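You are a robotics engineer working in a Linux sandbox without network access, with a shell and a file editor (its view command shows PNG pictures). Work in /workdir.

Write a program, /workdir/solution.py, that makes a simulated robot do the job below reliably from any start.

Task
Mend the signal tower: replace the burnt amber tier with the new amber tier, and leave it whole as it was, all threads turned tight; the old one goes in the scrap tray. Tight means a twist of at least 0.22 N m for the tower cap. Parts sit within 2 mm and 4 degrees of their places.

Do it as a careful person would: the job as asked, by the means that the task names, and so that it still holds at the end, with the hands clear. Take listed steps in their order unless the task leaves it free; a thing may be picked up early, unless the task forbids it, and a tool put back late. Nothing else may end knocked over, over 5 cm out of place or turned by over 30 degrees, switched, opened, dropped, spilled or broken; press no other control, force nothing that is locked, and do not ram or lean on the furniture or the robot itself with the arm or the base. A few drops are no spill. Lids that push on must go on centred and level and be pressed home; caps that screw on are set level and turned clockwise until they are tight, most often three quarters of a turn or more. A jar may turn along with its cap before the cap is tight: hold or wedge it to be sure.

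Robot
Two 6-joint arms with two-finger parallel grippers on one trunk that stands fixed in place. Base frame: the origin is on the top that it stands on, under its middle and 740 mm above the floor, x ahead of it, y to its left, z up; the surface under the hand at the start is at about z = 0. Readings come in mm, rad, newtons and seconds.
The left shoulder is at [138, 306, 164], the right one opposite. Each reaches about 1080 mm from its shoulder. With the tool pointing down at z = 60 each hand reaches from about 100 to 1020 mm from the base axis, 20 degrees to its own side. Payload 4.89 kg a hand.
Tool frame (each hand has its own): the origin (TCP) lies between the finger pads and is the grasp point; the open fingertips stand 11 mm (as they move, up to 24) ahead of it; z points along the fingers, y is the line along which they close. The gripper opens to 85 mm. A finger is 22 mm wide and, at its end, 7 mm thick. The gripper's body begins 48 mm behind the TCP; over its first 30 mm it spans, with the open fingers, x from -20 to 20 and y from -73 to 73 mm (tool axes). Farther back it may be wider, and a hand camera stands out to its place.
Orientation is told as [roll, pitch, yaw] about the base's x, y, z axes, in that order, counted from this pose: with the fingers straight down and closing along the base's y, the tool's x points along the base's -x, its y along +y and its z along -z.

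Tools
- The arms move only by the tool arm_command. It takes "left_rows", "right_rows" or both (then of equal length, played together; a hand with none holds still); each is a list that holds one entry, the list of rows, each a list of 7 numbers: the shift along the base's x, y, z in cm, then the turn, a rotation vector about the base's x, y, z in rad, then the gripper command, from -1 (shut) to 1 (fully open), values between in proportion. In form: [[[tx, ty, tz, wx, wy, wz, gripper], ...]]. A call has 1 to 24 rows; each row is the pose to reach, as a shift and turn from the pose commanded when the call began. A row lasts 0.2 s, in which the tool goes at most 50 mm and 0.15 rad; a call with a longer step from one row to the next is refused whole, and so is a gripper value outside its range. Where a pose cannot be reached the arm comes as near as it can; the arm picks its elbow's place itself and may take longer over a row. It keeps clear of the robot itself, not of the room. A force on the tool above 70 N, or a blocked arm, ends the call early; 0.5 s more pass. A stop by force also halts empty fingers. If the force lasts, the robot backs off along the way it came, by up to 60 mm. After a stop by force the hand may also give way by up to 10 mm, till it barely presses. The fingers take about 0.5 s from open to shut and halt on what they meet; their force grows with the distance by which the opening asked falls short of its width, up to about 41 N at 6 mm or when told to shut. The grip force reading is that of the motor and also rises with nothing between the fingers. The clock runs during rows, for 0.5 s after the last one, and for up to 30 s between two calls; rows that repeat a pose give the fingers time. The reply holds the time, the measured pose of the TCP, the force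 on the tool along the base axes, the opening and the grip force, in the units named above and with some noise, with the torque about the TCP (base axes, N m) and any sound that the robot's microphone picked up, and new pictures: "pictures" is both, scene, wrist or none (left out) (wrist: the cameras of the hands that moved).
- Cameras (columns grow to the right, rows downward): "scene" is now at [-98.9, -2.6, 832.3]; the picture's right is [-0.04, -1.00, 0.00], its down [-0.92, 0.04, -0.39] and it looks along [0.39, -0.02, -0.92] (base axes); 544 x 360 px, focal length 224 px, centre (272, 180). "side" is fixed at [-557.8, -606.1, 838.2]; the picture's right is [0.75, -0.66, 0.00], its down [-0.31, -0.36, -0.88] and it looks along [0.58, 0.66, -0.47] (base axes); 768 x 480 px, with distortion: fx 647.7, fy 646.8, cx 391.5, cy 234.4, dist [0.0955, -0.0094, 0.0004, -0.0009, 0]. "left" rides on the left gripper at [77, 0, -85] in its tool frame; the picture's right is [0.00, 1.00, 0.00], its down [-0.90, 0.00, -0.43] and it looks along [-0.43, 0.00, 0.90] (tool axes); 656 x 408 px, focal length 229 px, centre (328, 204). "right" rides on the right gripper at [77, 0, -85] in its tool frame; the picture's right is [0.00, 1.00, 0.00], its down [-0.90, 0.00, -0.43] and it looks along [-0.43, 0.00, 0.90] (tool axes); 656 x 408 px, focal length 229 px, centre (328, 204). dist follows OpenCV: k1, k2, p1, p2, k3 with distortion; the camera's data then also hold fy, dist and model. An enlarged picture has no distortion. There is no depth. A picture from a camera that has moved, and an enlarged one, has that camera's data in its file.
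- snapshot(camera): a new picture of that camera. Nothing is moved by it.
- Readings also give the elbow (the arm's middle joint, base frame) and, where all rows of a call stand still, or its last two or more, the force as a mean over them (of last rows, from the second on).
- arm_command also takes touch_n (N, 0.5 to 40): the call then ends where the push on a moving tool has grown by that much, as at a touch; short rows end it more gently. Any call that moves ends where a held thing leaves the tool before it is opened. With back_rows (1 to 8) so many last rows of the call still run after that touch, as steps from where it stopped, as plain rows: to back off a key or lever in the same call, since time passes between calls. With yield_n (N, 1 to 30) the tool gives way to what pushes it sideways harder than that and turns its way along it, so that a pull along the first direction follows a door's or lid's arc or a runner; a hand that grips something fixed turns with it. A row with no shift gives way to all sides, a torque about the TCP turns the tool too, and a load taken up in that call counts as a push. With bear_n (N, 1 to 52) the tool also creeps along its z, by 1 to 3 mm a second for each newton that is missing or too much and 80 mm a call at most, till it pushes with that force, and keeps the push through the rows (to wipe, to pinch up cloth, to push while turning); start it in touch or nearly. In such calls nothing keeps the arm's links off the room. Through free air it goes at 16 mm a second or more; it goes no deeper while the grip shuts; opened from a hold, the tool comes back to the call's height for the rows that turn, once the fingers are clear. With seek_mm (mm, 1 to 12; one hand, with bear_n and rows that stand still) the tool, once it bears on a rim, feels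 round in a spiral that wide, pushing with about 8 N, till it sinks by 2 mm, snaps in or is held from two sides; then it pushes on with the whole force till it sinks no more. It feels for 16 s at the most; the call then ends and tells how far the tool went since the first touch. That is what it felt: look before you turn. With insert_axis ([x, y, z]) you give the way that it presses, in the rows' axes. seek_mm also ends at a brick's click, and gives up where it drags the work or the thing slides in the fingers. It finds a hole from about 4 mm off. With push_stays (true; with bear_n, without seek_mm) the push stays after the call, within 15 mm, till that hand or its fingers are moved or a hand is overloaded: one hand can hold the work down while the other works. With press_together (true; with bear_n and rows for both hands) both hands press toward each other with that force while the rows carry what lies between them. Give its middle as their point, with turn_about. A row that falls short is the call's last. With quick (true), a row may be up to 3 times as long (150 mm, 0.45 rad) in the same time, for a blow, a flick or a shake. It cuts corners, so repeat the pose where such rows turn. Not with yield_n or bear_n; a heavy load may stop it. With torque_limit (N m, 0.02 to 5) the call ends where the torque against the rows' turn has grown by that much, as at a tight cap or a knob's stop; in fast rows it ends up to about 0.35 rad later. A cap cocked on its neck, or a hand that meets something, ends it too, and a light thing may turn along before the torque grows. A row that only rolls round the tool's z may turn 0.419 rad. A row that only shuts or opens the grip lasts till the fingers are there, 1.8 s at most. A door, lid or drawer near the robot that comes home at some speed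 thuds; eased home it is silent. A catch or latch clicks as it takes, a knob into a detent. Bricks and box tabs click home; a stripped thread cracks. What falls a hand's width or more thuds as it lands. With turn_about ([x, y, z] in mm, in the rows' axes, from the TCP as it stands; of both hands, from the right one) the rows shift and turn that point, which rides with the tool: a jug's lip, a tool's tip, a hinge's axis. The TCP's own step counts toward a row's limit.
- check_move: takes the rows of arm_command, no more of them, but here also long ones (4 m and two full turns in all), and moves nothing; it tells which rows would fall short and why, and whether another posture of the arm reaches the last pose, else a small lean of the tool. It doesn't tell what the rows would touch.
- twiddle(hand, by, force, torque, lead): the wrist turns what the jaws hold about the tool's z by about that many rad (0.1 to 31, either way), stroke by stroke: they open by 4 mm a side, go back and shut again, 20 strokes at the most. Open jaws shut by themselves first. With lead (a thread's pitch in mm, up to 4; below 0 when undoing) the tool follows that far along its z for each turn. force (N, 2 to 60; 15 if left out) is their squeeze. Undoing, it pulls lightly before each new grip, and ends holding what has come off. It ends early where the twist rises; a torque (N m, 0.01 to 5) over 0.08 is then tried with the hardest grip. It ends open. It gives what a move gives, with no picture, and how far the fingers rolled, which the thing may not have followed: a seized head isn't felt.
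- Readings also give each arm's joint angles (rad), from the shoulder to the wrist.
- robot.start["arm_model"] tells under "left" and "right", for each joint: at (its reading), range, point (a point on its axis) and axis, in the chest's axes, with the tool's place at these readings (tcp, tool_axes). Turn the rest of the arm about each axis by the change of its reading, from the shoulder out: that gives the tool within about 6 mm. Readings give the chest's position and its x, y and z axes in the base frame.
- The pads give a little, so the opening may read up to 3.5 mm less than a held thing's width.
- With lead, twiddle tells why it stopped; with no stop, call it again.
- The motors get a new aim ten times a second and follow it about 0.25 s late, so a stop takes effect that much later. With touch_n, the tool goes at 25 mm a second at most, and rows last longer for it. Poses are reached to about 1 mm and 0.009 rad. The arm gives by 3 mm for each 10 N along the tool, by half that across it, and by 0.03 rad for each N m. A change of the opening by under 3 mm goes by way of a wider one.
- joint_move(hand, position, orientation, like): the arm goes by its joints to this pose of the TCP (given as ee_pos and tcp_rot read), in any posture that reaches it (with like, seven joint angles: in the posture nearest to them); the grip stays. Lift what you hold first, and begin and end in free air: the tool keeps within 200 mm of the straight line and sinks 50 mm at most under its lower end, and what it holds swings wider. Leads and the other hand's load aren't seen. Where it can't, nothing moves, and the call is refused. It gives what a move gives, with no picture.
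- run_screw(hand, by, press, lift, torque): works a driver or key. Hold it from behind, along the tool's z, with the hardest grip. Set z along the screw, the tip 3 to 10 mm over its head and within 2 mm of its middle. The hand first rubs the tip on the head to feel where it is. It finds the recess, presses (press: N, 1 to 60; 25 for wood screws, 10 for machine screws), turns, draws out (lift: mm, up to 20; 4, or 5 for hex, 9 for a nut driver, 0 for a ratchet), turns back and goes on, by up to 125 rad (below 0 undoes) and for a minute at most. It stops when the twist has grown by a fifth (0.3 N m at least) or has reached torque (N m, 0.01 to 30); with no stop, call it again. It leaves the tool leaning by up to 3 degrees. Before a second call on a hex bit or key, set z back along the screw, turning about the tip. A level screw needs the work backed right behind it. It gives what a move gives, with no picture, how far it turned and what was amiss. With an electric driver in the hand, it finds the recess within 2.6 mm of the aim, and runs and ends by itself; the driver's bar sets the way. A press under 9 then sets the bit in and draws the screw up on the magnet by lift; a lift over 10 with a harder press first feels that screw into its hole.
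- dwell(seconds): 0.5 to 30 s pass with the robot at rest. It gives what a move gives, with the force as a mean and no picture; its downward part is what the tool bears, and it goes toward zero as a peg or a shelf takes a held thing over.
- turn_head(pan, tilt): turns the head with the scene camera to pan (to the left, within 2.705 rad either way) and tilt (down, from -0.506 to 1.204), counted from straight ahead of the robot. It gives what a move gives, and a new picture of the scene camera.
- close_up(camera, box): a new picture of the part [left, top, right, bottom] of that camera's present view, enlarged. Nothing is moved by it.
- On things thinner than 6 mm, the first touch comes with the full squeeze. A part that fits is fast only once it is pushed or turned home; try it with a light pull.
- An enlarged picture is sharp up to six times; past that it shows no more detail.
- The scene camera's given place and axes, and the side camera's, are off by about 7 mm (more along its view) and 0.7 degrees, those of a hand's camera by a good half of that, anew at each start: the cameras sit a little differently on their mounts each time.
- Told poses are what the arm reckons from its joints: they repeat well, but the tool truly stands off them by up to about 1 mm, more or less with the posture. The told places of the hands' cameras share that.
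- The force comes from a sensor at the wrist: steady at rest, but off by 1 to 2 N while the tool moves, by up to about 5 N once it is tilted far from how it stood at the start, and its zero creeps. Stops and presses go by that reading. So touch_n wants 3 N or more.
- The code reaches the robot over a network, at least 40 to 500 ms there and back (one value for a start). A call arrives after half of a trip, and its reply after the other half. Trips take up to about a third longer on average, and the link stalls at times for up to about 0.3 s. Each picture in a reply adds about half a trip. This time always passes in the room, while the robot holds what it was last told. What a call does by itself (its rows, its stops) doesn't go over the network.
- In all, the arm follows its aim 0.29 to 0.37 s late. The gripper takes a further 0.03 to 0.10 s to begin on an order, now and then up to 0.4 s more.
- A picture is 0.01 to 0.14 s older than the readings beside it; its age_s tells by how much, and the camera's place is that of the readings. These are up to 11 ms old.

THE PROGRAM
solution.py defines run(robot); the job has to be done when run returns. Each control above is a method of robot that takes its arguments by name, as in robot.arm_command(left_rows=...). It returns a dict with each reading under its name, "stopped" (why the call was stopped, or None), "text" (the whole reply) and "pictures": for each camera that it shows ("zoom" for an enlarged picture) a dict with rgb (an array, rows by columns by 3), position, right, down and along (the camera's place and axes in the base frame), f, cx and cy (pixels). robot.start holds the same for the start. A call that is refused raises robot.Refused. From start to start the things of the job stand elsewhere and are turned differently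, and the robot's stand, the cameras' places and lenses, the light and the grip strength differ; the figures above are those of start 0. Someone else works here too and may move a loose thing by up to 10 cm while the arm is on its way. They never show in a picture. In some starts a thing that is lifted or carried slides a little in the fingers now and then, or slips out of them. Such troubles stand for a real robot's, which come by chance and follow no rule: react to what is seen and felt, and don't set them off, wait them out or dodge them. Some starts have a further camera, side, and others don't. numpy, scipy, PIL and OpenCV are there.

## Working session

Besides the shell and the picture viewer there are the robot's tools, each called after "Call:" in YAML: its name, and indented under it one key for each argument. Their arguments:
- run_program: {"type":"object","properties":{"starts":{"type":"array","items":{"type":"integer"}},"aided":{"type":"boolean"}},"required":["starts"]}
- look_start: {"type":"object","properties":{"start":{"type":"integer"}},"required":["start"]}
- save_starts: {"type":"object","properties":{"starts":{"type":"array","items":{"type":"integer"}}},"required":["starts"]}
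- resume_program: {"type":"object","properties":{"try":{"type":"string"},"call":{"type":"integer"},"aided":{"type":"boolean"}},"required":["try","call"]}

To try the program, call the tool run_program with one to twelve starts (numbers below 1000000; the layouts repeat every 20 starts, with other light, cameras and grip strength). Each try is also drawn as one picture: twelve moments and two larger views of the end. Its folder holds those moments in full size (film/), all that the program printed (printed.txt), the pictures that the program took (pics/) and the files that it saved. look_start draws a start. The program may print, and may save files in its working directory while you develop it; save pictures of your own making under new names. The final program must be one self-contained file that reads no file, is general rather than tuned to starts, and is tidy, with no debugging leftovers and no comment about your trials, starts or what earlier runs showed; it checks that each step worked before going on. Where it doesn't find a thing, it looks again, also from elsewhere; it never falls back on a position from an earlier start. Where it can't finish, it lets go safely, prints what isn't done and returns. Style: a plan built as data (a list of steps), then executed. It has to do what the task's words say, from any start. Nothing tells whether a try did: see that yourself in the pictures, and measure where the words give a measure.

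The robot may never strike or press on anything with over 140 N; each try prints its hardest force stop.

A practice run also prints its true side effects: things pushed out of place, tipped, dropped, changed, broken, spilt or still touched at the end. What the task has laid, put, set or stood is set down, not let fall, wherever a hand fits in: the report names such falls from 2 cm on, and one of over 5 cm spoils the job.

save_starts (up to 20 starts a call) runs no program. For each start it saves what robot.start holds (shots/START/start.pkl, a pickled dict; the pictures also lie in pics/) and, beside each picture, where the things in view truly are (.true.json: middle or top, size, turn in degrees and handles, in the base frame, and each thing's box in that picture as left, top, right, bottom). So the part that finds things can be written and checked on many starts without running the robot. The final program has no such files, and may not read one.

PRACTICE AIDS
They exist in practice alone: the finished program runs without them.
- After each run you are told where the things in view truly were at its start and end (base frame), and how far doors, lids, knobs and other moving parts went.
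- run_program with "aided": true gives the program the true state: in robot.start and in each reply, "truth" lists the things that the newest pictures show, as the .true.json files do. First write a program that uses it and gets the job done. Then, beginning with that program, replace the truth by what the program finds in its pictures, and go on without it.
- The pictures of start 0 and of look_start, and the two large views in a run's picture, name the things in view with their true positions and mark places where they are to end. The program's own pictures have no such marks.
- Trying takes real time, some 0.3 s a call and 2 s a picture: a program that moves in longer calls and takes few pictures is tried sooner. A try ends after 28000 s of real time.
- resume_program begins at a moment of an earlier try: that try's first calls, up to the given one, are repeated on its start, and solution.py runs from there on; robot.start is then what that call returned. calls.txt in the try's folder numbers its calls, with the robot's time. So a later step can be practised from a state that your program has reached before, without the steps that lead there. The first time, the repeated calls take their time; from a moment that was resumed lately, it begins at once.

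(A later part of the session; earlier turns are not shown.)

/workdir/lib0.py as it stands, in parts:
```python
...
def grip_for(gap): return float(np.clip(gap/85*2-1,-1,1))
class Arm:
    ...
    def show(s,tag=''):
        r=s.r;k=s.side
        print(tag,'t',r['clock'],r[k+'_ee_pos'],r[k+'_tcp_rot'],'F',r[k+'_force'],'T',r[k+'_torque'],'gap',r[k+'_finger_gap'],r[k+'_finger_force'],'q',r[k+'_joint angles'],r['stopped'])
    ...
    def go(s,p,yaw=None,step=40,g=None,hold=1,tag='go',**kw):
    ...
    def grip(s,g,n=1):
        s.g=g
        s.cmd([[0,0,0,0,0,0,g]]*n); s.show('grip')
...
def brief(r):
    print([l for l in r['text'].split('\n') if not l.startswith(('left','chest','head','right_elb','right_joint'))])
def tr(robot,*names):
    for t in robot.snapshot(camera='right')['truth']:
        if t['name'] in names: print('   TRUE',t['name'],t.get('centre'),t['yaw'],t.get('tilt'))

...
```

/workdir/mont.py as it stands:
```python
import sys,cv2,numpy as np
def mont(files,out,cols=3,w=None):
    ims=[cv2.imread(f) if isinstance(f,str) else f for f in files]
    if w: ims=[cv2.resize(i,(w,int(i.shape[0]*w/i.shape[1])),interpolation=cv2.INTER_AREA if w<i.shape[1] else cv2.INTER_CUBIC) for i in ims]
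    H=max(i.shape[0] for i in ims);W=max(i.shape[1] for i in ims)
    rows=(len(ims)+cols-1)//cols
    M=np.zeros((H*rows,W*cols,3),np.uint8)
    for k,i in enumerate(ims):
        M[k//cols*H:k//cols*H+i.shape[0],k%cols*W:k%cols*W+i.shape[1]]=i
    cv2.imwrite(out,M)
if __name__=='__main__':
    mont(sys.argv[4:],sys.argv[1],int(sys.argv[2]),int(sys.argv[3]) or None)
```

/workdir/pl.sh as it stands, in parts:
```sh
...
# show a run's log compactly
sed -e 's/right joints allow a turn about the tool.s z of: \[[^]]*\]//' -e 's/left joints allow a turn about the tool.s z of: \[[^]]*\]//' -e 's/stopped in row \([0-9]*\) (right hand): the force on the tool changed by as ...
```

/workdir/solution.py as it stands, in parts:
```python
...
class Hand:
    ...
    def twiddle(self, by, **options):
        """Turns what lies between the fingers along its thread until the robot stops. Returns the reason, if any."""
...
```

```bash
cd /workdir; sed -i "s/ | grep -v 'gap/ -e 's\/stops so far: [0-9]*, the hardest at [0-9]* N\/\/' -e 's\/np.float64\/\/' | grep -v 'gap/" pl.sh; cat pl.sh; ./pl.sh 012_start19 220 | head -40; echo ======; ./pl.sh 012_start9 220 | sed -n 3,75p
```

```text
#!/bin/bash
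# show a run's log compactly
sed -e 's/right joints allow a turn about the tool.s z of: \[[^]]*\]//' -e 's/left joints allow a turn about the tool.s z of: \[[^]]*\]//' -e 's/stopped in row \([0-9]*\) (right hand): the force on the tool changed by as much.*/TOUCH row \1/' -e 's/array(//g' runs/$1/printed.txt -e 's/stops so far: [0-9]*, the hardest at [0-9]* N//' -e 's/np.float64//' | grep -v 'gap [0-9.]* *$' | cut -c1-${2:-250}
[6 t16] survey  -> None ([280.,   4.]), Tray(centre=[ 279.1, -246.6]), heading=(1.5717183952827503)), [178.8, 238.6,  21. ]), ([275.0, 0.0, 156.0], 0), ([178.0, 239.0, 21.0], 0), [  0.1,   0.3, 142.2], dtype=float32))
[14 t30] measure_tower  -> None ([275.2,  -1. ]), [ 1.2,  1.1, -2.7,  0.1, -0.7, -0.8]), ([275.0, 0.0, 156.0], 0))
[14 t30] transfer cap lay_aside
      #21 twiddle [275.3  -0.3 176.5] F [0.3, -0.5, 0.0] gap 73.2 fingers rolled: -16.057 | strokes: 6
      #22 twiddle [275.8   0.1 182.8] F [0.6, -0.3, -0.5] gap 49.6 fingers rolled: -3.142 | strokes: 2 | stopped: it has come off its thread and is still held
   INJECTED DROP cap near [275.7, -0.2, 207.5]
Trouble with the cap: the part slipped out of the fingers.
  [23 t132] free_hand 
  [29 t144] on_tower cap -> Match([275.4  -0.8 158.8] ax [ -1.   0. 100.] ov 0.97 n 252) ([275.0, 0.0, 159.0], 0)
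      #33 twiddle [275.7  -0.4 171.6] F [0.0, -0.1, 0.0] gap 73.2 fingers rolled: -0.332 | strokes: 2 | stopped: it turns too hard, or the strokes slip, at about 1.32 N m
Trouble with the cap: the cap did not come off its thread.
  [33 t163] free_hand 
  [38 t170] on_tower cap -> Match([275.3  -0.9 158.8] ax [ -1.   0. 100.] ov 0.97 n 254) ([275.0, 0.0, 159.0], 0)
      #42 twiddle [275.7  -0.5 171.2] F [0.5, -1.1, -0.3] gap 73.2 fingers rolled: -0.454 | strokes: 2 | stopped: it turns too hard, or the strokes slip, at about 1.31 N m
Trouble with the cap: the cap did not come off its thread.
  [42 t189] free_hand 
  [47 t196] on_tower cap -> Match([275.1  -0.9 158.8] ax [ -1.   0. 100.] ov 0.97 n 254) ([275.0, 0.0, 159.0], 0)
      #51 twiddle [275.6  -0.5 171.7] F [0.1, -0.6, 0.3] gap 73.6 fingers rolled: -0.454 | strokes: 2 | stopped: it turns too hard, or the strokes slip, at about 1.30 N m
Trouble with the cap: the cap did not come off its thread.
  [51 t215] free_hand 
  [56 t222] on_tower cap -> Match([275.   -0.8 158.8] ax [ -1.   0. 100.] ov 0.97 n 264) ([275.0, 0.0, 159.0], 0)
      #60 twiddle [275.4  -0.5 171.8] F [0.5, -0.1, -0.2] gap 73.6 fingers rolled: -0.471 | strokes: 2 | stopped: it turns too hard, or the strokes slip, at about 1.30 N m
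Trouble with the cap: the cap did not come off its thread.
  [60 t241] free_hand 
  [65 t248] on_tower cap -> Match([275.2  -0.6 158.8] ax [ -1.   0. 100.] ov 0.97 n 252) ([275.0, 0.0, 159.0], 0)
      #69 twiddle [275.8  -0.4 171.5] F [0.1, -0.2, 0.1] gap 73.6 fingers rolled: -0.454 | strokes: 2 | stopped: it turns too hard, or the strokes slip, at about 1.31 N m
Trouble with the cap: the cap did not come off its thread.
  [69 t267] free_hand 
Stopped: the cap could not be dealt with.
Not done: transfer cap lay_aside; transfer red tier lay_aside; transfer burnt tier scrap; transfer new tier stack; transfer red tier stack; transfer cap screw_on; inspect.
[70 t269] free_hand 
end 71 270.2
                                                                                                                                                                                                                            
======
[15 t37] transfer cap lay_aside
      #22 twiddle [274.1 100.1 175.7] F [-0.8, 0.1, -0.1] gap 73.3 fingers rolled: -16.057 | strokes: 6
      #23 twiddle [275.1 100.6 182.2] F [-0.4, 0.1, -0.5] gap 50.2 fingers rolled: -3.316 | strokes: 2 | stopped: it has come off its thread and is still held
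  [24 t140] set_down [235. 230.   8.] 0.000
      #30 arm_command [235.4 230.1  25.8] F [-0.3, -0.2, 0.6] gap 50.2 TOUCH row 10
[33 t164] transfer red tier lay_aside
  [36 t170] grasp red tier [275.2 100.7 151. ] 0.000
  [39 t179] set_down [430.  25.  21.] 0.000
   INJECTED DROP red tier near [430.4, 25.3, 218.1]
Trouble with the red tier: the part slipped out of the fingers.
  [41 t185] free_hand 
  [50 t202] sight red tier [366.   59.4] -> True ([362.9,  59.7,  21.3]), [0., 0., 1.]), 'yaw 2.09', ([363.0, 59.0, 21.0], 0))
  [50 t202] grasp red tier [362.9  59.7  45.5] 2.091
  [53 t210] set_down [390.  30.  21.] 0.262
      #58 arm_command [389.8  30.2  46.3] F [-0.3, 0.0, 0.3] gap 48.3 TOUCH row 12
[61 t230] transfer burnt tier scrap
  [64 t236] grasp burnt tier [275.2 100.7 115. ] 0.000
  [69 t250] set_down [ 280.  -149.6   25. ] -0.001
      #73 arm_command [ 280.4 -149.4   49.4] F [-0.1, 0.0, 1.0] gap 48.3 TOUCH row 13
  [78 t269] lies_in_tray burnt tier -> True (Tray(centre=[ 280.2, -149.3]), heading=(1.5656564258910437)), ([280.0, -150.0, 25.0], 0))
[78 t269] transfer new tier stack
      #80 arm_command [270.2 102.8 108. ] F [-0.3, -0.3, 0.2] gap 72.6  | stopped in row 5 (right hand): the force on the tool passed its limit at 70 N (the readings are from after the stop); the commanded pose is now th
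Trouble with the new tier: stopped in row 5 (right hand): the force on the tool passed its limit at 70 N (the readings are from after the stop); the commanded pose is now the measured one.
  [80 t274] free_hand 
  [84 t282] on_tower new tier -> None ([401.0, 186.0, 21.0], 0)
  [92 t307] sight new tier [404.4 187.2] -> True ([400.6, 186.1,  21. ]), [0., 0., 1.]), 'yaw -0.79', ([401.0, 186.0, 21.0], 0))
  [92 t307] grasp new tier [400.6 186.1  45.5] 0.000
   INJECTED DROP new tier near [327.1, 154.5, 380.2]
Trouble with the new tier: the part slipped out of the fingers.
  [101 t342] free_hand 
  [109 t360] sight new tier [344.2 158.9] -> True ([341.6, 157.7,  21.3]), [0., 0., 1.]), 'yaw 3.67', ([341.0, 157.0, 21.0], 0))
  [109 t360] grasp new tier [341.6 157.7  45.5] 3.667
      #113 arm_command [341.6 157.8 193.2] F [-0.1, 0.1, 0.8] gap 0.0  | stopped in row 7 (right hand): the held thing left the tool; the commanded pose is now the measured one
Trouble with the new tier: the part slipped out of the fingers.
  [113 t370] free_hand 
  [123 t395] sight new tier [360.2 130.1] -> True ([356.4, 130. ,  21.2]), [0., 0., 1.]), 'yaw 2.87', ([356.0, 129.0, 21.0], 0))
  [123 t395] grasp new tier [356.4 130.   45.5] 2.874
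  [130 t412] measure_hold new tier -> -0.001 ('off', [  0.8,  -0.1, -24.1]), 'at', [307.8, 133.7, 189.1]), ([308.0, 133.0, 189.0], 0))
  [131 t416] lower_on_rod new tier 91.000 0.000
      #134 arm_command [274.3 100.6 115.5] F [0.3, 0.3, 0.7] gap 49.0  | TOUCH row 14
  [141 t440] on_tower new tier -> Match([275.3 100.7  91.6] ax [  0.   0. 100.] ov 0.89 n 507) ([275.0, 100.0, 91.0], 0)
[141 t440] transfer red tier stack
  [145 t446] sight red tier [390.2  30.2] -> True ([390.5,  30.8,  21.1]), [0., 0., 1.]), 'yaw 0.26', ([390.0, 30.0, 21.0], 0))
  [145 t446] grasp red tier [390.5  30.8  45.5] 0.262
  [151 t459] measure_hold red tier -> -0.001 ('off', [  0.1,   0.4, -24.9]), 'at', [318.8,  89.5, 188.6]), ([319.0, 89.0, 189.0], 0))
  [152 t462] lower_on_rod red tier 127.000 0.000
      #155 arm_command [275.6 100.6 151.9] F [-0.6, -0.1, 0.6] gap 48.3  | TOUCH row 13
  [160 t481] on_tower red tier -> Match([275.4 101.  127.1] ax [  0.   0. 100.] ov 0.94 n 542) ([275.0, 100.0, 127.0], 0)
[160 t481] transfer cap screw_on
  [164 t487] sight cap [235.2 230.1] -> True ([236.2, 230.5,   7.9]), [0., 0., 1.]), 'yaw 0.00', ([236.0, 230.0, 8.0], 0))
  [164 t487] grasp cap [236.2 230.5  23. ] 0.000
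  [171 t502] measure_hold cap -> 0.010 ('off', [ -0.4,   0.5, -15.1]), 'at', [318.2,  89.9, 176.2]), ([318.0, 89.0, 176.0], 0))
  [172 t505] lower_on_rod cap 159.000 0.000
      #173 arm_command [275.5 100.2 174.8] F [-0.3, 0.5, 0.5] gap 49.8  | TOUCH row 19
      #178 twiddle [274.7 100.2 172.6] F [0.3, 0.3, -0.5] gap 73.3  | fingers rolled: 15.882 | strokes: 6
      #179 twiddle [274.7 100.4 172.8] F [0.4, 0.0, -0.2] gap 72.6  | fingers rolled: 1.449 | strokes: 3 | stopped: the twist at the wrist rose to the torque asked for
  [185 t620] prove_twist cap -> 0.470 
  [190 t628] on_tower cap -> Match([275.3 100.6 156. ] ax [ -0.  -0. 100.] ov 0.97 n 279) ([275.0, 100.0, 156.0], 0)
The cap bears a twist of 0.47 N m.
[190 t628] inspect 
  [193 t633] lies_in_tray burnt tier -> True (Tray(centre=[ 280. , -149.3]), heading=(1.564140954072734)), ([280.0, -150.0, 25.0], 0))
The tower is mended and the burnt tier is in the scrap tray.
end 194 636.1
                                                                                                                                                                                                                            
```

```bash
cd /workdir && for s in 10 11 12 17; do echo "== $s"; ./pl.sh 012_start$s 200 | grep -E "INJ|Trouble|sight|turn_over"; done; echo == 14;  ./pl.sh 012_start14 200 | grep -E "INJ|Trouble|sight|turn_over|grasp"| head -30; echo == 16;  ./pl.sh 012_start16 220 | sed -n '/transfer cap screw_on/,$p' | head -30
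```

```text
== 10
   INJECTED DROP cap near [300.9, 34.3, 217.4]
Trouble with the cap: the part slipped out of the fingers.
  [35 t161] sight cap [438.  -41.6] -> True ([438.5, -41.5,   8.3]), [0., 0., 1.]), 'yaw -0.00', ([438.0, -42.0, 8.0], 0))
   INJECTED DROP red tier near [255.3, 200.1, 76.8]
Trouble with the red tier: the part slipped out of the fingers.
  [63 t220] sight red tier [255.  201.1] -> True ([255.1, 200.3,  21. ]), [0., 0., 1.]), 'yaw -0.00', ([255.0, 200.0, 21.0], 0))
  [91 t277] sight new tier [189.1 110.6] -> True ([189.3, 103.5,  21. ]), [0., 0., 1.]), 'yaw -0.00', ([189.0, 103.0, 21.0], 0))
  [111 t316] sight red tier [255.6 200.2] -> True ([255.1, 200.5,  21. ]), [0., 0., 1.]), 'yaw -0.00', ([255.0, 200.0, 21.0], 0))
  [129 t351] sight cap [390.7 -19.7] -> True ([390.2, -19.6,   8.3]), [0., 0., 1.]), 'yaw 0.26', ([390.0, -20.0, 8.0], 0))
== 11
   INJECTED DROP red tier near [255.3, 115.4, 77.1]
Trouble with the red tier: the part slipped out of the fingers.
  [49 t194] sight red tier [256.3 115.2] -> True ([255.4, 113.9,  20.9]), [0., 0., 1.]), 'yaw 0.01', ([256.0, 115.0, 21.0], 0))
  [78 t252] sight new tier [404.9 247.4] -> True ([406.6, 253.9,  21. ]), [0., 0., 1.]), 'yaw -0.00', ([407.0, 255.0, 21.0], 0))
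   INJECTED DROP new tier near [379.1, 108.7, 217.8]
Trouble with the new tier: the part slipped out of the fingers.
  [91 t277] sight new tier [392.  184.4] -> True ([390.3, 182. ,  21.1]), [0., 0., 1.]), 'yaw -0.00', ([391.0, 183.0, 21.0], 0))
  [113 t322] sight red tier [255.3 115. ] -> True ([255.6, 114.3,  20.8]), [0., 0., 1.]), 'yaw 0.00', ([256.0, 115.0, 21.0], 0))
   INJECTED DROP red tier near [255.4, 114.2, 217.9]
Trouble with the red tier: the part slipped out of the fingers.
  [124 t343] sight red tier [242.4 139.3] -> True ([242.6, 138.2,  20.9]), [0., 0., 1.]), 'yaw 0.00', ([243.0, 139.0, 21.0], 0))
  [146 t387] sight cap [450.3 -50.6] -> True ([449.3, -51.4,   8.1]), [0., 0., 1.]), 'yaw 0.26', ([450.0, -50.0, 8.0], 0))
== 12
  [65 t222] sight new tier [ 357.7 -118. ] -> True ([ 351.3, -115.7,   21.4]), [0., 0., 1.]), 'yaw 0.52', ([352.0, -116.0, 21.0], 0))
   INJECTED DROP new tier near [351.1, -115.5, 217.6]
Trouble with the new tier: the part slipped out of the fingers.
  [77 t245] sight new tier [ 332.3 -124.5] -> True ([ 329.9, -121.5,   21.2]), [0., 0., 1.]), 'yaw 1.31', ([331.0, -122.0, 21.0], 0))
  [99 t288] sight red tier [205.2 115.1] -> True ([205.2, 115.6,  21.2]), [0., 0., 1.]), 'yaw 0.00', ([206.0, 116.0, 21.0], 0))
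   INJECTED DROP red tier near [297.6, 4.8, 218.1]
Trouble with the red tier: the part slipped out of the fingers.
  [113 t314] sight red tier [255.3  63.1] -> True ([253.9,  63.3,  21.7]), [0., 0., 1.]), 'yaw -1.31', ([255.0, 63.0, 21.0], 0))
  [135 t354] sight cap [310.3 130.1] -> True ([310. , 130.2,   8.1]), [0., 0., 1.]), 'yaw -0.00', ([311.0, 130.0, 8.0], 0))
   INJECTED DROP cap near [316.1, -16.7, 218.5]
Trouble with the cap: the part slipped out of the fingers.
  [148 t379] sight cap [362.9  97.6] -> True ([364.4,  98.3,   8.2]), [0., 0., 1.]), 'yaw -0.00', ([365.0, 98.0, 8.0], 0))
== 17
  [65 t223] sight new tier [342.2 213.6] -> True ([341.1, 214.7,  21. ]), [0., 0., 1.]), 'yaw 0.00', ([341.0, 215.0, 21.0], 0))
Trouble with the new tier: the fingers did not close on the part.
  [77 t245] sight new tier [385.9 127. ] -> True ([380.9, 127.2,  21. ]), [0., 0., 1.]), 'yaw -0.26', ([381.0, 127.0, 21.0], 0))
Trouble with the new tier: the part slipped out of the fingers.
  [89 t264] sight new tier [377.9  99.3] -> True ([373.6,  98.8,  21. ]), [0., 0., 1.]), 'yaw -0.26', ([374.0, 99.0, 21.0], 0))
  [109 t302] sight red tier [385.4 -79.7] -> True ([385.3, -80.1,  20.6]), [0., 0., 1.]), 'yaw -0.00', ([385.0, -80.0, 21.0], 0))
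   INJECTED DROP red tier near [275.0, 0.0, 211.7]
Trouble with the red tier: the part slipped out of the fingers.
Trouble with the red tier: the part slipped out of the fingers.
  [149 t372] sight cap [240.  129.7] -> True ([239.7, 129.4,   7.9]), [0., 0., 1.]), 'yaw -0.00', ([239.0, 129.0, 8.0], 0))
== 14
   INJECTED DROP cap near [325.8, -49.8, 205.5]
Trouble with the cap: the part slipped out of the fingers.
  [46 t239] grasp red tier [324.6 -50.  151. ] 0.000
  [59 t267] grasp burnt tier [324.6 -50.  115. ] 0.000
   INJECTED DROP burnt tier near [354.5, -216.3, 217.5]
Trouble with the burnt tier: the part slipped out of the fingers.
  [71 t295] sight burnt tier [ 354.5 -181.1] -> True ([ 350.9, -177.6,   20.9]), [0., 0., 1.]), 'yaw 1.58', ([351.0, -177.0, 21.0], 0))
  [71 t295] grasp burnt tier [ 350.9 -177.6   45.5] 1.576
  [89 t329] sight new tier [213.9  -8.3] -> True ([207.9,  -5.8,  20.7]), [0., 0., 1.]), 'yaw 0.00', ([209.0, -6.0, 21.0], 0))
  [89 t329] grasp new tier [207.9  -5.8  45.5] 0.005
   INJECTED DROP new tier near [324.4, -49.5, 214.4]
Trouble with the new tier: the part slipped out of the fingers.
  [111 t367] sight new tier [418.1 -48.6] -> True ([414.3, -50.5,  25. ]), [0., 1., 0.]), 'yaw 0.52', ([415.0, -51.0, 25.0], 90))
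  [111 t367] turn_over new tier
    [112 t370] grasp new tier [414.3 -50.5  33. ] -0.027
Trouble with the new tier: the fingers met something over the new tier.
  [128 t403] sight new tier [417.7 -48. ] -> True ([414.5, -50.5,  24.9]), [0., 1., 0.]), 'yaw 0.78', ([415.0, -51.0, 25.0], 90))
  [128 t403] turn_over new tier
    [129 t406] grasp new tier [414.5 -50.5  32.9] -0.033
Trouble with the new tier: the fingers met something over the new tier.
  [143 t437] sight new tier [416.3 -48.9] -> True ([414.6, -50.1,  24.6]), [0., 1., 0.]), 'yaw 0.78', ([415.0, -51.0, 25.0], 90))
  [143 t437] turn_over new tier
    [144 t441] grasp new tier [414.6 -50.1  32.6] -0.031
Trouble with the new tier: the fingers met something over the new tier.
  [158 t472] sight new tier [416.7 -48.7] -> True ([414.5, -50.2,  24.6]), [0., 1., 0.]), 'yaw 0.78', ([415.0, -51.0, 25.0], 90))
  [158 t472] turn_over new tier
    [159 t475] grasp new tier [414.5 -50.2  32.6] -0.034
Trouble with the new tier: the fingers met something over the new tier.
  [173 t506] sight new tier [416.9 -49.3] -> True ([414.6, -50.5,  24.8]), [0., 1., 0.]), 'yaw 0.78', ([415.0, -51.0, 25.0], 90))
  [173 t506] turn_over new tier
== 16
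[172 t407] transfer cap screw_on
  [176 t412] sight cap [215.2 -29.6] -> True ([214.6, -29.9,   8.2]), [0., 0., 1.]), 'yaw 0.26', ([215.0, -30.0, 8.0], 0))
  [176 t412] grasp cap [214.6 -29.9  23. ] 0.260
   INJECTED DROP cap near [365.9, 32.5, 217.9]
Trouble with the cap: the part slipped out of the fingers.
  [181 t426] free_hand 
      #188 arm_command [164.3 356.7 245. ] F [-0.1, -0.3, -0.2] gap 72.0 right hand out of reach, approached as far as the arm can: row 9 (row 9: the arm would meet the other arm; short by 9.0 mm and 0.07 rad)
Trouble with the cap: the arm could not reach its aim.
  [188 t438] free_hand 
      #190 arm_command [164.3 356.6 248.7] F [0.4, -0.1, -0.2] gap 72.0 right hand out of reach, approached as far as the arm can: row 1 (row 1: the arm would meet the other arm; short by 24.0 mm and 0.0 rad)
Trouble with the cap: the arm could not reach its aim.
  [190 t440] free_hand 
      #192 arm_command [164.3 356.5 248.7] F [0.2, -0.4, 0.0] gap 72.0 right hand out of reach, approached as far as the arm can: row 1 (row 1: the arm would meet the other arm; short by 26.0 mm and 0.0 rad)
Trouble with the cap: the arm could not reach its aim.
  [192 t442] free_hand 
      #194 arm_command [164.3 356.5 248.7] F [0.1, -0.1, -0.3] gap 72.0 right hand out of reach, approached as far as the arm can: row 1 (row 1: the arm would meet the other arm; short by 26.0 mm and 0.0 rad)
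Trouble with the cap: the arm could not reach its aim.
  [194 t444] free_hand 
      #196 arm_command [164.3 356.5 248.7] F [0.1, -0.1, -0.4] gap 72.0 right hand out of reach, approached as far as the arm can: row 1 (row 1: the arm would meet the other arm; short by 26.0 mm and 0.0 rad)
Trouble with the cap: the arm could not reach its aim.
  [196 t446] free_hand 
Stopped: the cap could not be dealt with.
Not done: transfer cap screw_on; inspect.
[197 t447] free_hand 
end 198 448.0
                                                                                                                                                                                                                            
```

```bash
cd /workdir && ./pl.sh 012_start9 260 | head -2; ./pl.sh 012_start17 230 | sed -n '/transfer new tier/,/transfer cap/p' | grep -E "#|INJ|Trouble|on_tower"; ./pl.sh 012_start14 230 | sed -n 3,16p; ls runs/012_start16/pics | tail -8; ls runs/012_start14/pics | tail -8; ls runs/012_start9/pics | head -20
```

```text
[7 t20] survey  -> None ([264.,  80.]), Tray(centre=[ 281.5, -142.7]), heading=(1.5699639557961924)), [270.3, 102.7,  21. ]), ([275.0, 100.0, 156.0], 0), ([401.0, 186.0, 21.0], 0), [  0.1,   0.3, 138.9], dtype=float32))
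[15 t37] measure_tower  -> None ([275.2, 100.7]), [-4.4,  0.6, -0.8,  3.6,  0.8,  0.1]), ([275.0, 100.0, 156.0], 0))
Trouble with the new tier: the fingers did not close on the part.
      #81 arm_command [380.7 127.1 217.4] F [0.1, -0.2, 0.3] gap 0.0 stopped in row 7 (right hand): the held thing left the tool; the commanded pose is now the measured one
Trouble with the new tier: the part slipped out of the fingers.
      #100 arm_command [274.6   0.4 115.7] F [-0.3, -0.3, 0.6] gap 49.5 TOUCH row 13
  [105 t297] on_tower new tier -> Match([274.8   0.3  91. ] ax [  0.   0. 100.] ov 0.88 n 496) ([275.0, 0.0, 91.0], 0)
   INJECTED DROP red tier near [275.0, 0.0, 211.7]
Trouble with the red tier: the part slipped out of the fingers.
  [121 t323] on_tower red tier -> Match([275.4  -0.5 126.8] ax [ -0.  -0. 100.] ov 0.94 n 514) ([275.0, 0.0, 127.0], 0)
      #125 arm_command [274.8  -0.2 197.6] F [0.0, -0.3, 0.3] gap 0.0 stopped in row 12 (right hand): the held thing left the tool; the commanded pose is now the measured one
Trouble with the red tier: the part slipped out of the fingers.
  [129 t336] on_tower red tier -> Match([275.1  -0.1 126.6] ax [ -0.   0. 100.] ov 0.94 n 513) ([275.0, 0.0, 127.0], 0)
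      #140 arm_command [275.    0.8 151.2] F [0.0, -0.1, 0.8] gap 48.5 TOUCH row 13
  [145 t367] on_tower red tier -> Match([275.2   0.1 126.5] ax [ -0.   0. 100.] ov 0.94 n 508) ([275.0, 0.0, 127.0], 0)
[15 t34] transfer cap lay_aside
      #21 twiddle [324.7 -50.2 174.3] F [0.1, -0.2, 0.1] gap 73.2 fingers rolled: -15.882 | strokes: 6
      #22 twiddle [326.1 -50.  180.6] F [-0.3, 0.1, -0.3] gap 49.7 fingers rolled: -3.142 | strokes: 2 | stopped: it has come off its thread and is still held
   INJECTED DROP cap near [325.8, -49.8, 205.5]
Trouble with the cap: the part slipped out of the fingers.
  [23 t136] free_hand 
  [29 t148] on_tower cap -> Match([324.6 -50.1 158.7] ax [ -0.   0. 100.] ov 0.97 n 242) ([325.0, -50.0, 159.0], 0)
      #33 twiddle [324.8 -50.  179.1] F [0.0, 0.7, -0.9] gap 49.9 fingers rolled: -9.617 | strokes: 7 | stopped: it has come off its thread and is still held
  [34 t213] set_down [325.  85.   8.] 0.000
      #40 arm_command [324.8  85.3  22.6] F [0.0, -0.6, 0.9] gap 49.9 TOUCH row 13
[43 t234] transfer red tier lay_aside
  [46 t239] grasp red tier [324.6 -50.  151. ] 0.000
  [49 t247] set_down [ 210. -125.   21.] 0.000
      #53 arm_command [ 210.3 -124.7   45.6] F [0.2, -0.7, 0.4] gap 48.5 TOUCH row 12
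190_zoom.json
190_zoom.png
202_zoom.json
202_zoom.png
206_zoom.json
206_zoom.png
218_right.json
218_right.png
182_right.json
182_right.png
186_zoom.json
186_zoom.png
198_right.json
198_right.png
203_zoom.json
203_zoom.png
000_left.json
000_left.png
000_right.json
000_right.png
000_scene.json
000_scene.png
000_side.json
000_side.png
006_scene.json
006_scene.png
009_right.json
009_right.png
012_zoom.json
012_zoom.png
015_zoom.json
015_zoom.png
018_zoom.json
018_zoom.png
021_zoom.json
021_zoom.png
```

View /workdir/runs/012_start16/film.png

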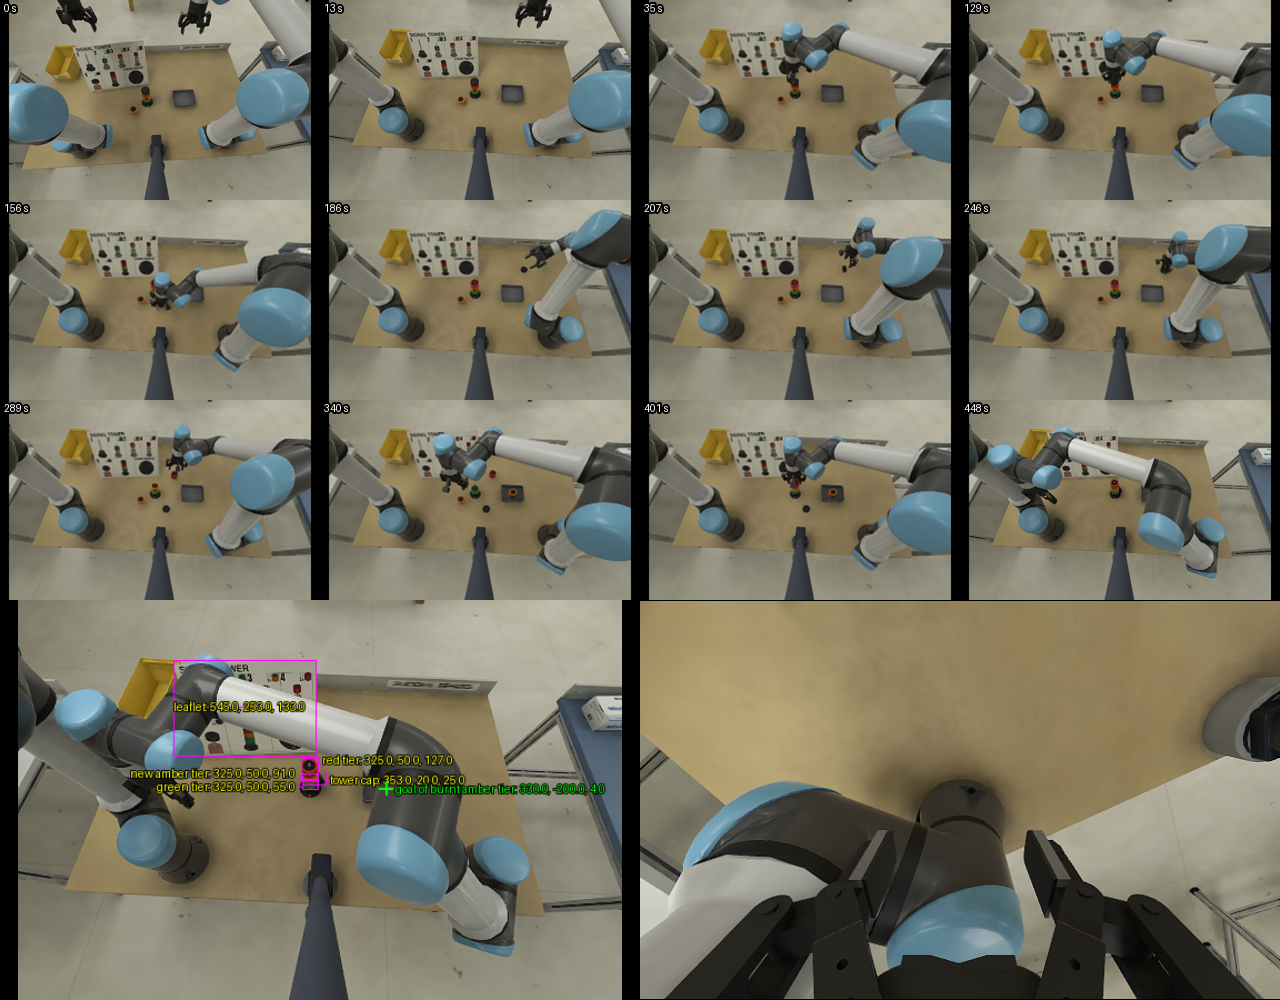

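```bash
cd /workdir && python3 mont.py v/a.png 2 800 runs/012_start16/pics/218_right.png runs/012_start9/pics/009_right.png runs/012_start14/pics/198_right.png runs/012_start14/pics/203_zoom.png
```

```text
(no output)
```

View /workdir/v/a.png

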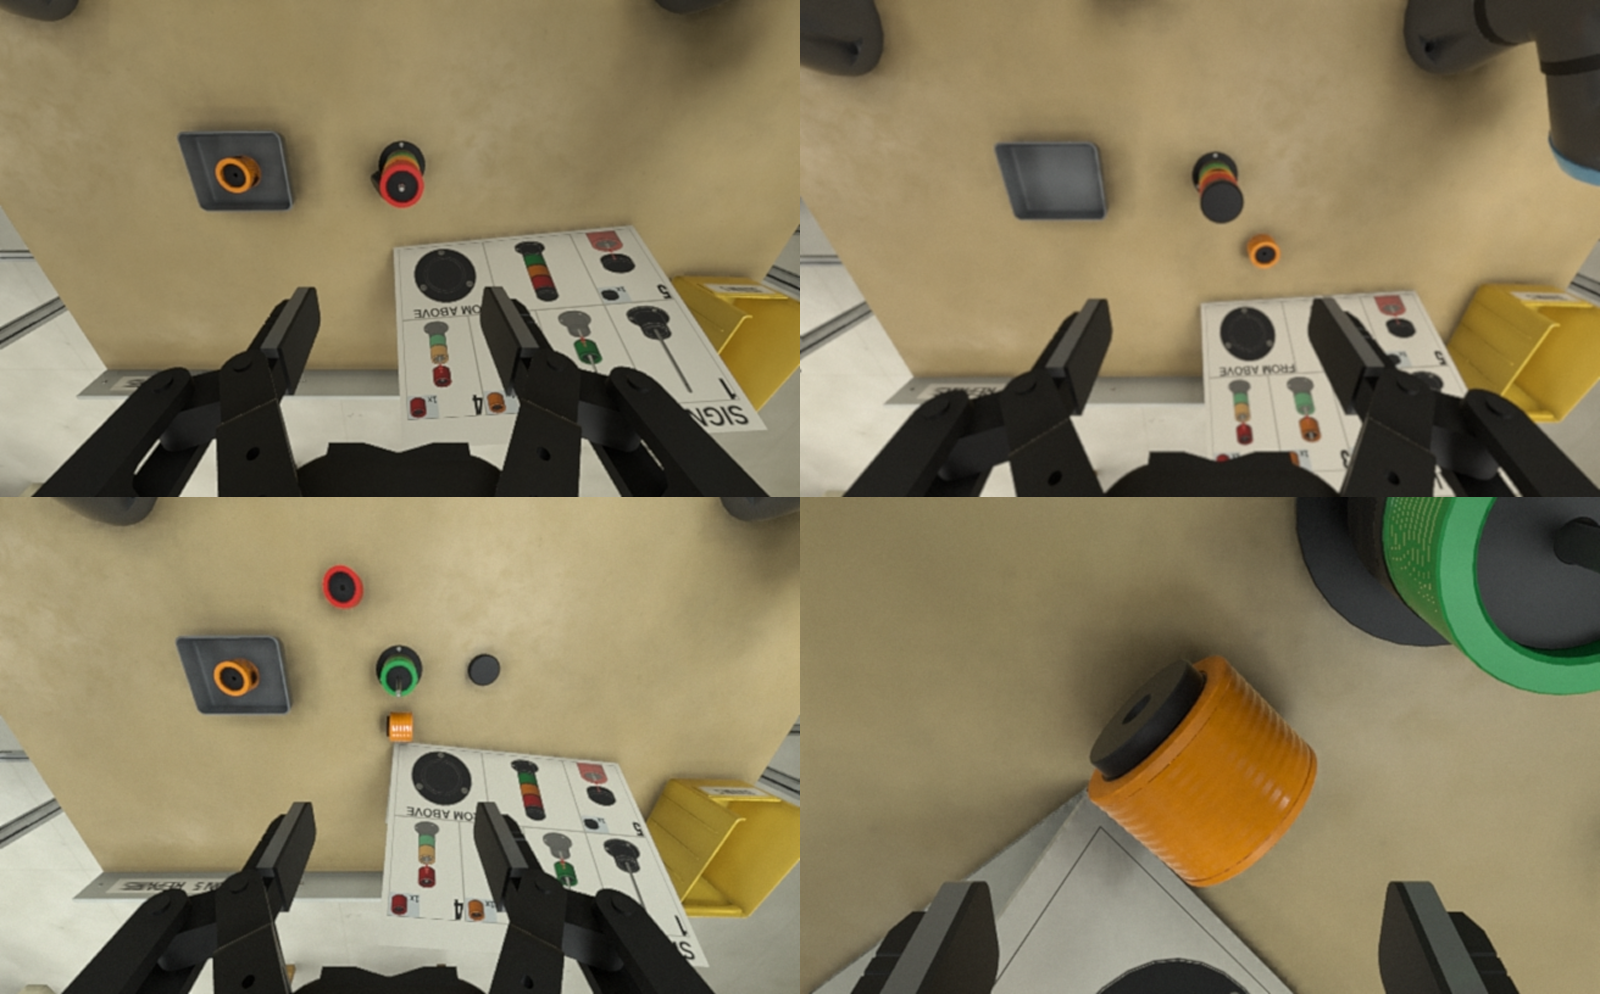

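```bash
cd /workdir && sed -n 21,36p runs/012_start19/calls.txt | cut -c1-120; cat lib0.py | grep -n "^def \|^class \|    def " ; cat > exp.py <<'EOF'

def tw(A,**k):
    A.r=A.robot.twiddle(hand='right',**k); brief(A.r)
def run(robot):
    A=Arm(robot,'right'); A.g=grip_for(72); A.show('start'); tr(robot,'tower cap','red tier')
    p=A.p.copy()
    A.grip(-1,3)
    for k in range(6):
        A.go(p+[0,0,1.5*(k+1)],step=1,tag='up'); tr(robot,'tower cap')
        if A.r['right_force'][2]<-12: break
    y=A.yaw;p=A.p.copy()
    for k in range(6):
        A.go(p,yaw=y+0.1*(k+1),tag='ccw'); tr(robot,'tower cap')
EOF
cat lib0.py exp.py > solution.py
```

```text
21 110.1 s twiddle
22 128.2 s twiddle
23 130.2 s arm_command
24 132.1 s arm_command
25 133.7 s arm_command
26 134.8 s arm_command
27 138.9 s arm_command
28 143.1 s arm_command
29 144.2 s arm_command
30 144.3 s close_up
31 146.2 s arm_command
32 147.3 s arm_command
33 149.2 s arm_command
34 163.2 s twiddle
35 164.9 s arm_command
36 166.6 s arm_command
4:def proj(p,X):
7:def grip_for(gap): return float(np.clip(gap/85*2-1,-1,1))
8:class Arm:
9:    def __init__(s,robot,side):
13:    def p(s): return np.array(s.r[s.side+'_ee_pos'],float)
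15:    def rot(s): return Rot.from_euler('xyz',s.r[s.side+'_tcp_rot'])
17:    def yaw(s):
20:    def show(s,tag=''):
23:    def cmd(s,rows,**kw):
26:    def go(s,p,yaw=None,step=40,g=None,hold=1,tag='go',**kw):
42:    def grip(s,g,n=1):
45:    def zoom(s,X,size):
51:def truth(r,name):
54:def park_left(L):
65:def brief(r):
67:def tr(robot,*names):
71:def gol(A,p,yaw,lean,step=40,tag='gol',**kw):
81:def quarter(A,c,yaw,h0,h1,name):
```

Call:
resume_program:
  try: "012_start19"
  call: 33
  aided: true

```text
start 19: the program ran to its end; ended at 169 s after 26 calls; force stops 0; side effects: st cap is still touched; picture: runs/013_start19/film.png
truly, at the start (base frame, mm): green tier middle [275.0, 0.0, 55.0], turned -90.0 degrees; new amber tier middle [178.0, 239.0, 21.0], turned -64.0 degrees; red tier middle [275.0, 0.0, 127.0], turned -90.0 degrees; tower cap middle [275.0, 0.0, 156.0], turned -90.0 degrees; burnt amber tier middle [275.0, 0.0, 91.0], turned -90.0 degrees; scrap tray top [280.0, -250.0, 4.0], turned -90.0 degrees; leaflet middle [557.0, 193.0, 133.0], turned -78.0 degrees
truly, at the end (base frame, mm): green tier middle [275.0, 0.0, 55.0], turned -90.0 degrees; new amber tier middle [178.0, 239.0, 21.0], turned -64.0 degrees; red tier middle [275.0, 0.0, 127.0], turned -90.0 degrees; tower cap middle [274.0, 0.0, 168.0], turned -35.0 degrees; burnt amber tier middle [275.0, 0.0, 91.0], turned -90.0 degrees; scrap tray top [280.0, -250.0, 4.0], turned -90.0 degrees; scrap tray middle [280.0, -250.0, 18.0], turned -90.0 degrees; leaflet middle [557.0, 193.0, 133.0], turned -78.0 degrees
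0.005] F [0.2, 4.8, 0.1] T [-0.12, -0.08, -0.01] gap 49.6 40.6 q [0.81, 0.003, 0.0, 2.032, 2.037, 1.571, 0.805] None
   TRUE tower cap [275.0, 0.0, 159.0] -69.0 0
up t 154.6 [275.5, -1.2, 173.9] [0.005, 0.003, 0.005] F [-0.4, 4.3, -1.3] T [0.09, -0.02, 0.01] gap 49.6 40.6 q [0.803, -0.003, 0.0, 2.032, 2.03, 1.564, 0.798] None
   TRUE tower cap [275.0, -1.0, 162.0] -69.0 0
up t 156.1 [274.7, -1.7, 175.2] [-0.003, 0.003, 0.005] F [0.8, -0.4, 0.4] T [0.11, 0.09, 0.01] gap 49.6 41.1 q [0.806, -0.002, 0.0, 2.025, 2.018, 1.571, 0.801] None
   TRUE tower cap [274.0, -2.0, 163.0] -69.0 0
up t 157.6 [274.5, -0.7, 176.0] [-0.003, 0.003, 0.005] F [0.0, -0.3, -0.6] T [0.04, 0.0, 0.02] gap 49.6 40.5 q [0.808, -0.002, 0.0, 2.021, 2.016, 1.571, 0.803] None
   TRUE tower cap [274.0, -1.0, 164.0] -69.0 0
up t 159.4 [275.7, -0.6, 178.1] [-0.002, -0.005, 0.005] F [-0.1, -0.7, -0.2] T [0.09, -0.01, -0.01] gap 49.6 41.2 q [0.81, -0.003, 0.0, 2.021, 2.018, 1.576, 0.805] None
   TRUE tower cap [275.0, 0.0, 166.0] -69.0 0
up t 160.9 [274.7, -0.6, 180.2] [-0.002, -0.005, 0.005] F [-0.1, -0.5, -0.6] T [0.07, -0.02, 0.01] gap 49.6 40.6 q [0.812, -0.007, 0.0, 2.018, 2.012, 1.576, 0.806] None
   TRUE tower cap [274.0, -1.0, 168.0] -69.0 0
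ccw t 162.2 [274.9, -0.7, 180.0] [0.005, 0.005, 0.1] F [0.5, -0.5, -0.7] T [0.07, 0.08, 0.01] gap 49.6 40.7 q [0.805, -0.009, 0.0, 2.019, 2.011, 1.564, 0.705] None
   TRUE tower cap [274.0, -1.0, 168.0] -64.0 0
ccw t 163.8 [274.9, -0.7, 179.8] [0.002, 0.005, 0.208] F [-0.4, -0.5, -0.5] T [0.09, -0.06, 0.02] gap 49.6 41.1 q [0.806, -0.007, 0.0, 2.018, 2.007, 1.566, 0.599] None
   TRUE tower cap [274.0, -1.0, 168.0] -58.0 0
ccw t 165.1 [274.6, -0.9, 180.7] [0.0, -0.005, 0.306] F [0.1, -0.6, -0.5] T [0.08, 0.02, 0.01] gap 49.6 40.6 q [0.81, -0.01, 0.0, 2.019, 2.014, 1.573, 0.504] None
   TRUE tower cap [274.0, -1.0, 168.0] -52.0 0
ccw t 166.4 [274.6, -0.8, 180.4] [-0.009, -0.002, 0.405] F [0.6, -1.0, 0.0] T [0.12, 0.09, 0.0] gap 49.6 40.2 q [0.813, -0.005, 0.0, 2.014, 2.007, 1.58, 0.408] None
   TRUE tower cap [274.0, 0.0, 168.0] -46.0 0
ccw t 167.7 [275.0, -0.6, 180.1] [0.002, 0.004, 0.505] F [-0.5, -0.4, 0.1] T [0.05, -0.08, 0.03] gap 49.6 40.6 q [0.808, -0.007, 0.0, 2.016, 2.007, 1.569, 0.304] None
   TRUE tower cap [274.0, 0.0, 168.0] -41.0 0
ccw t 169.0 [275.0, -0.5, 179.9] [0.002, 0.004, 0.6] F [0.4, -0.6, -0.3] T [0.09, 0.05, 0.01] gap 49.6 40.6 q [0.808, -0.005, 0.0, 2.016, 2.007, 1.569, 0.208] None
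   TRUE tower cap [274.0, 0.0, 168.0] -35.0 0
```

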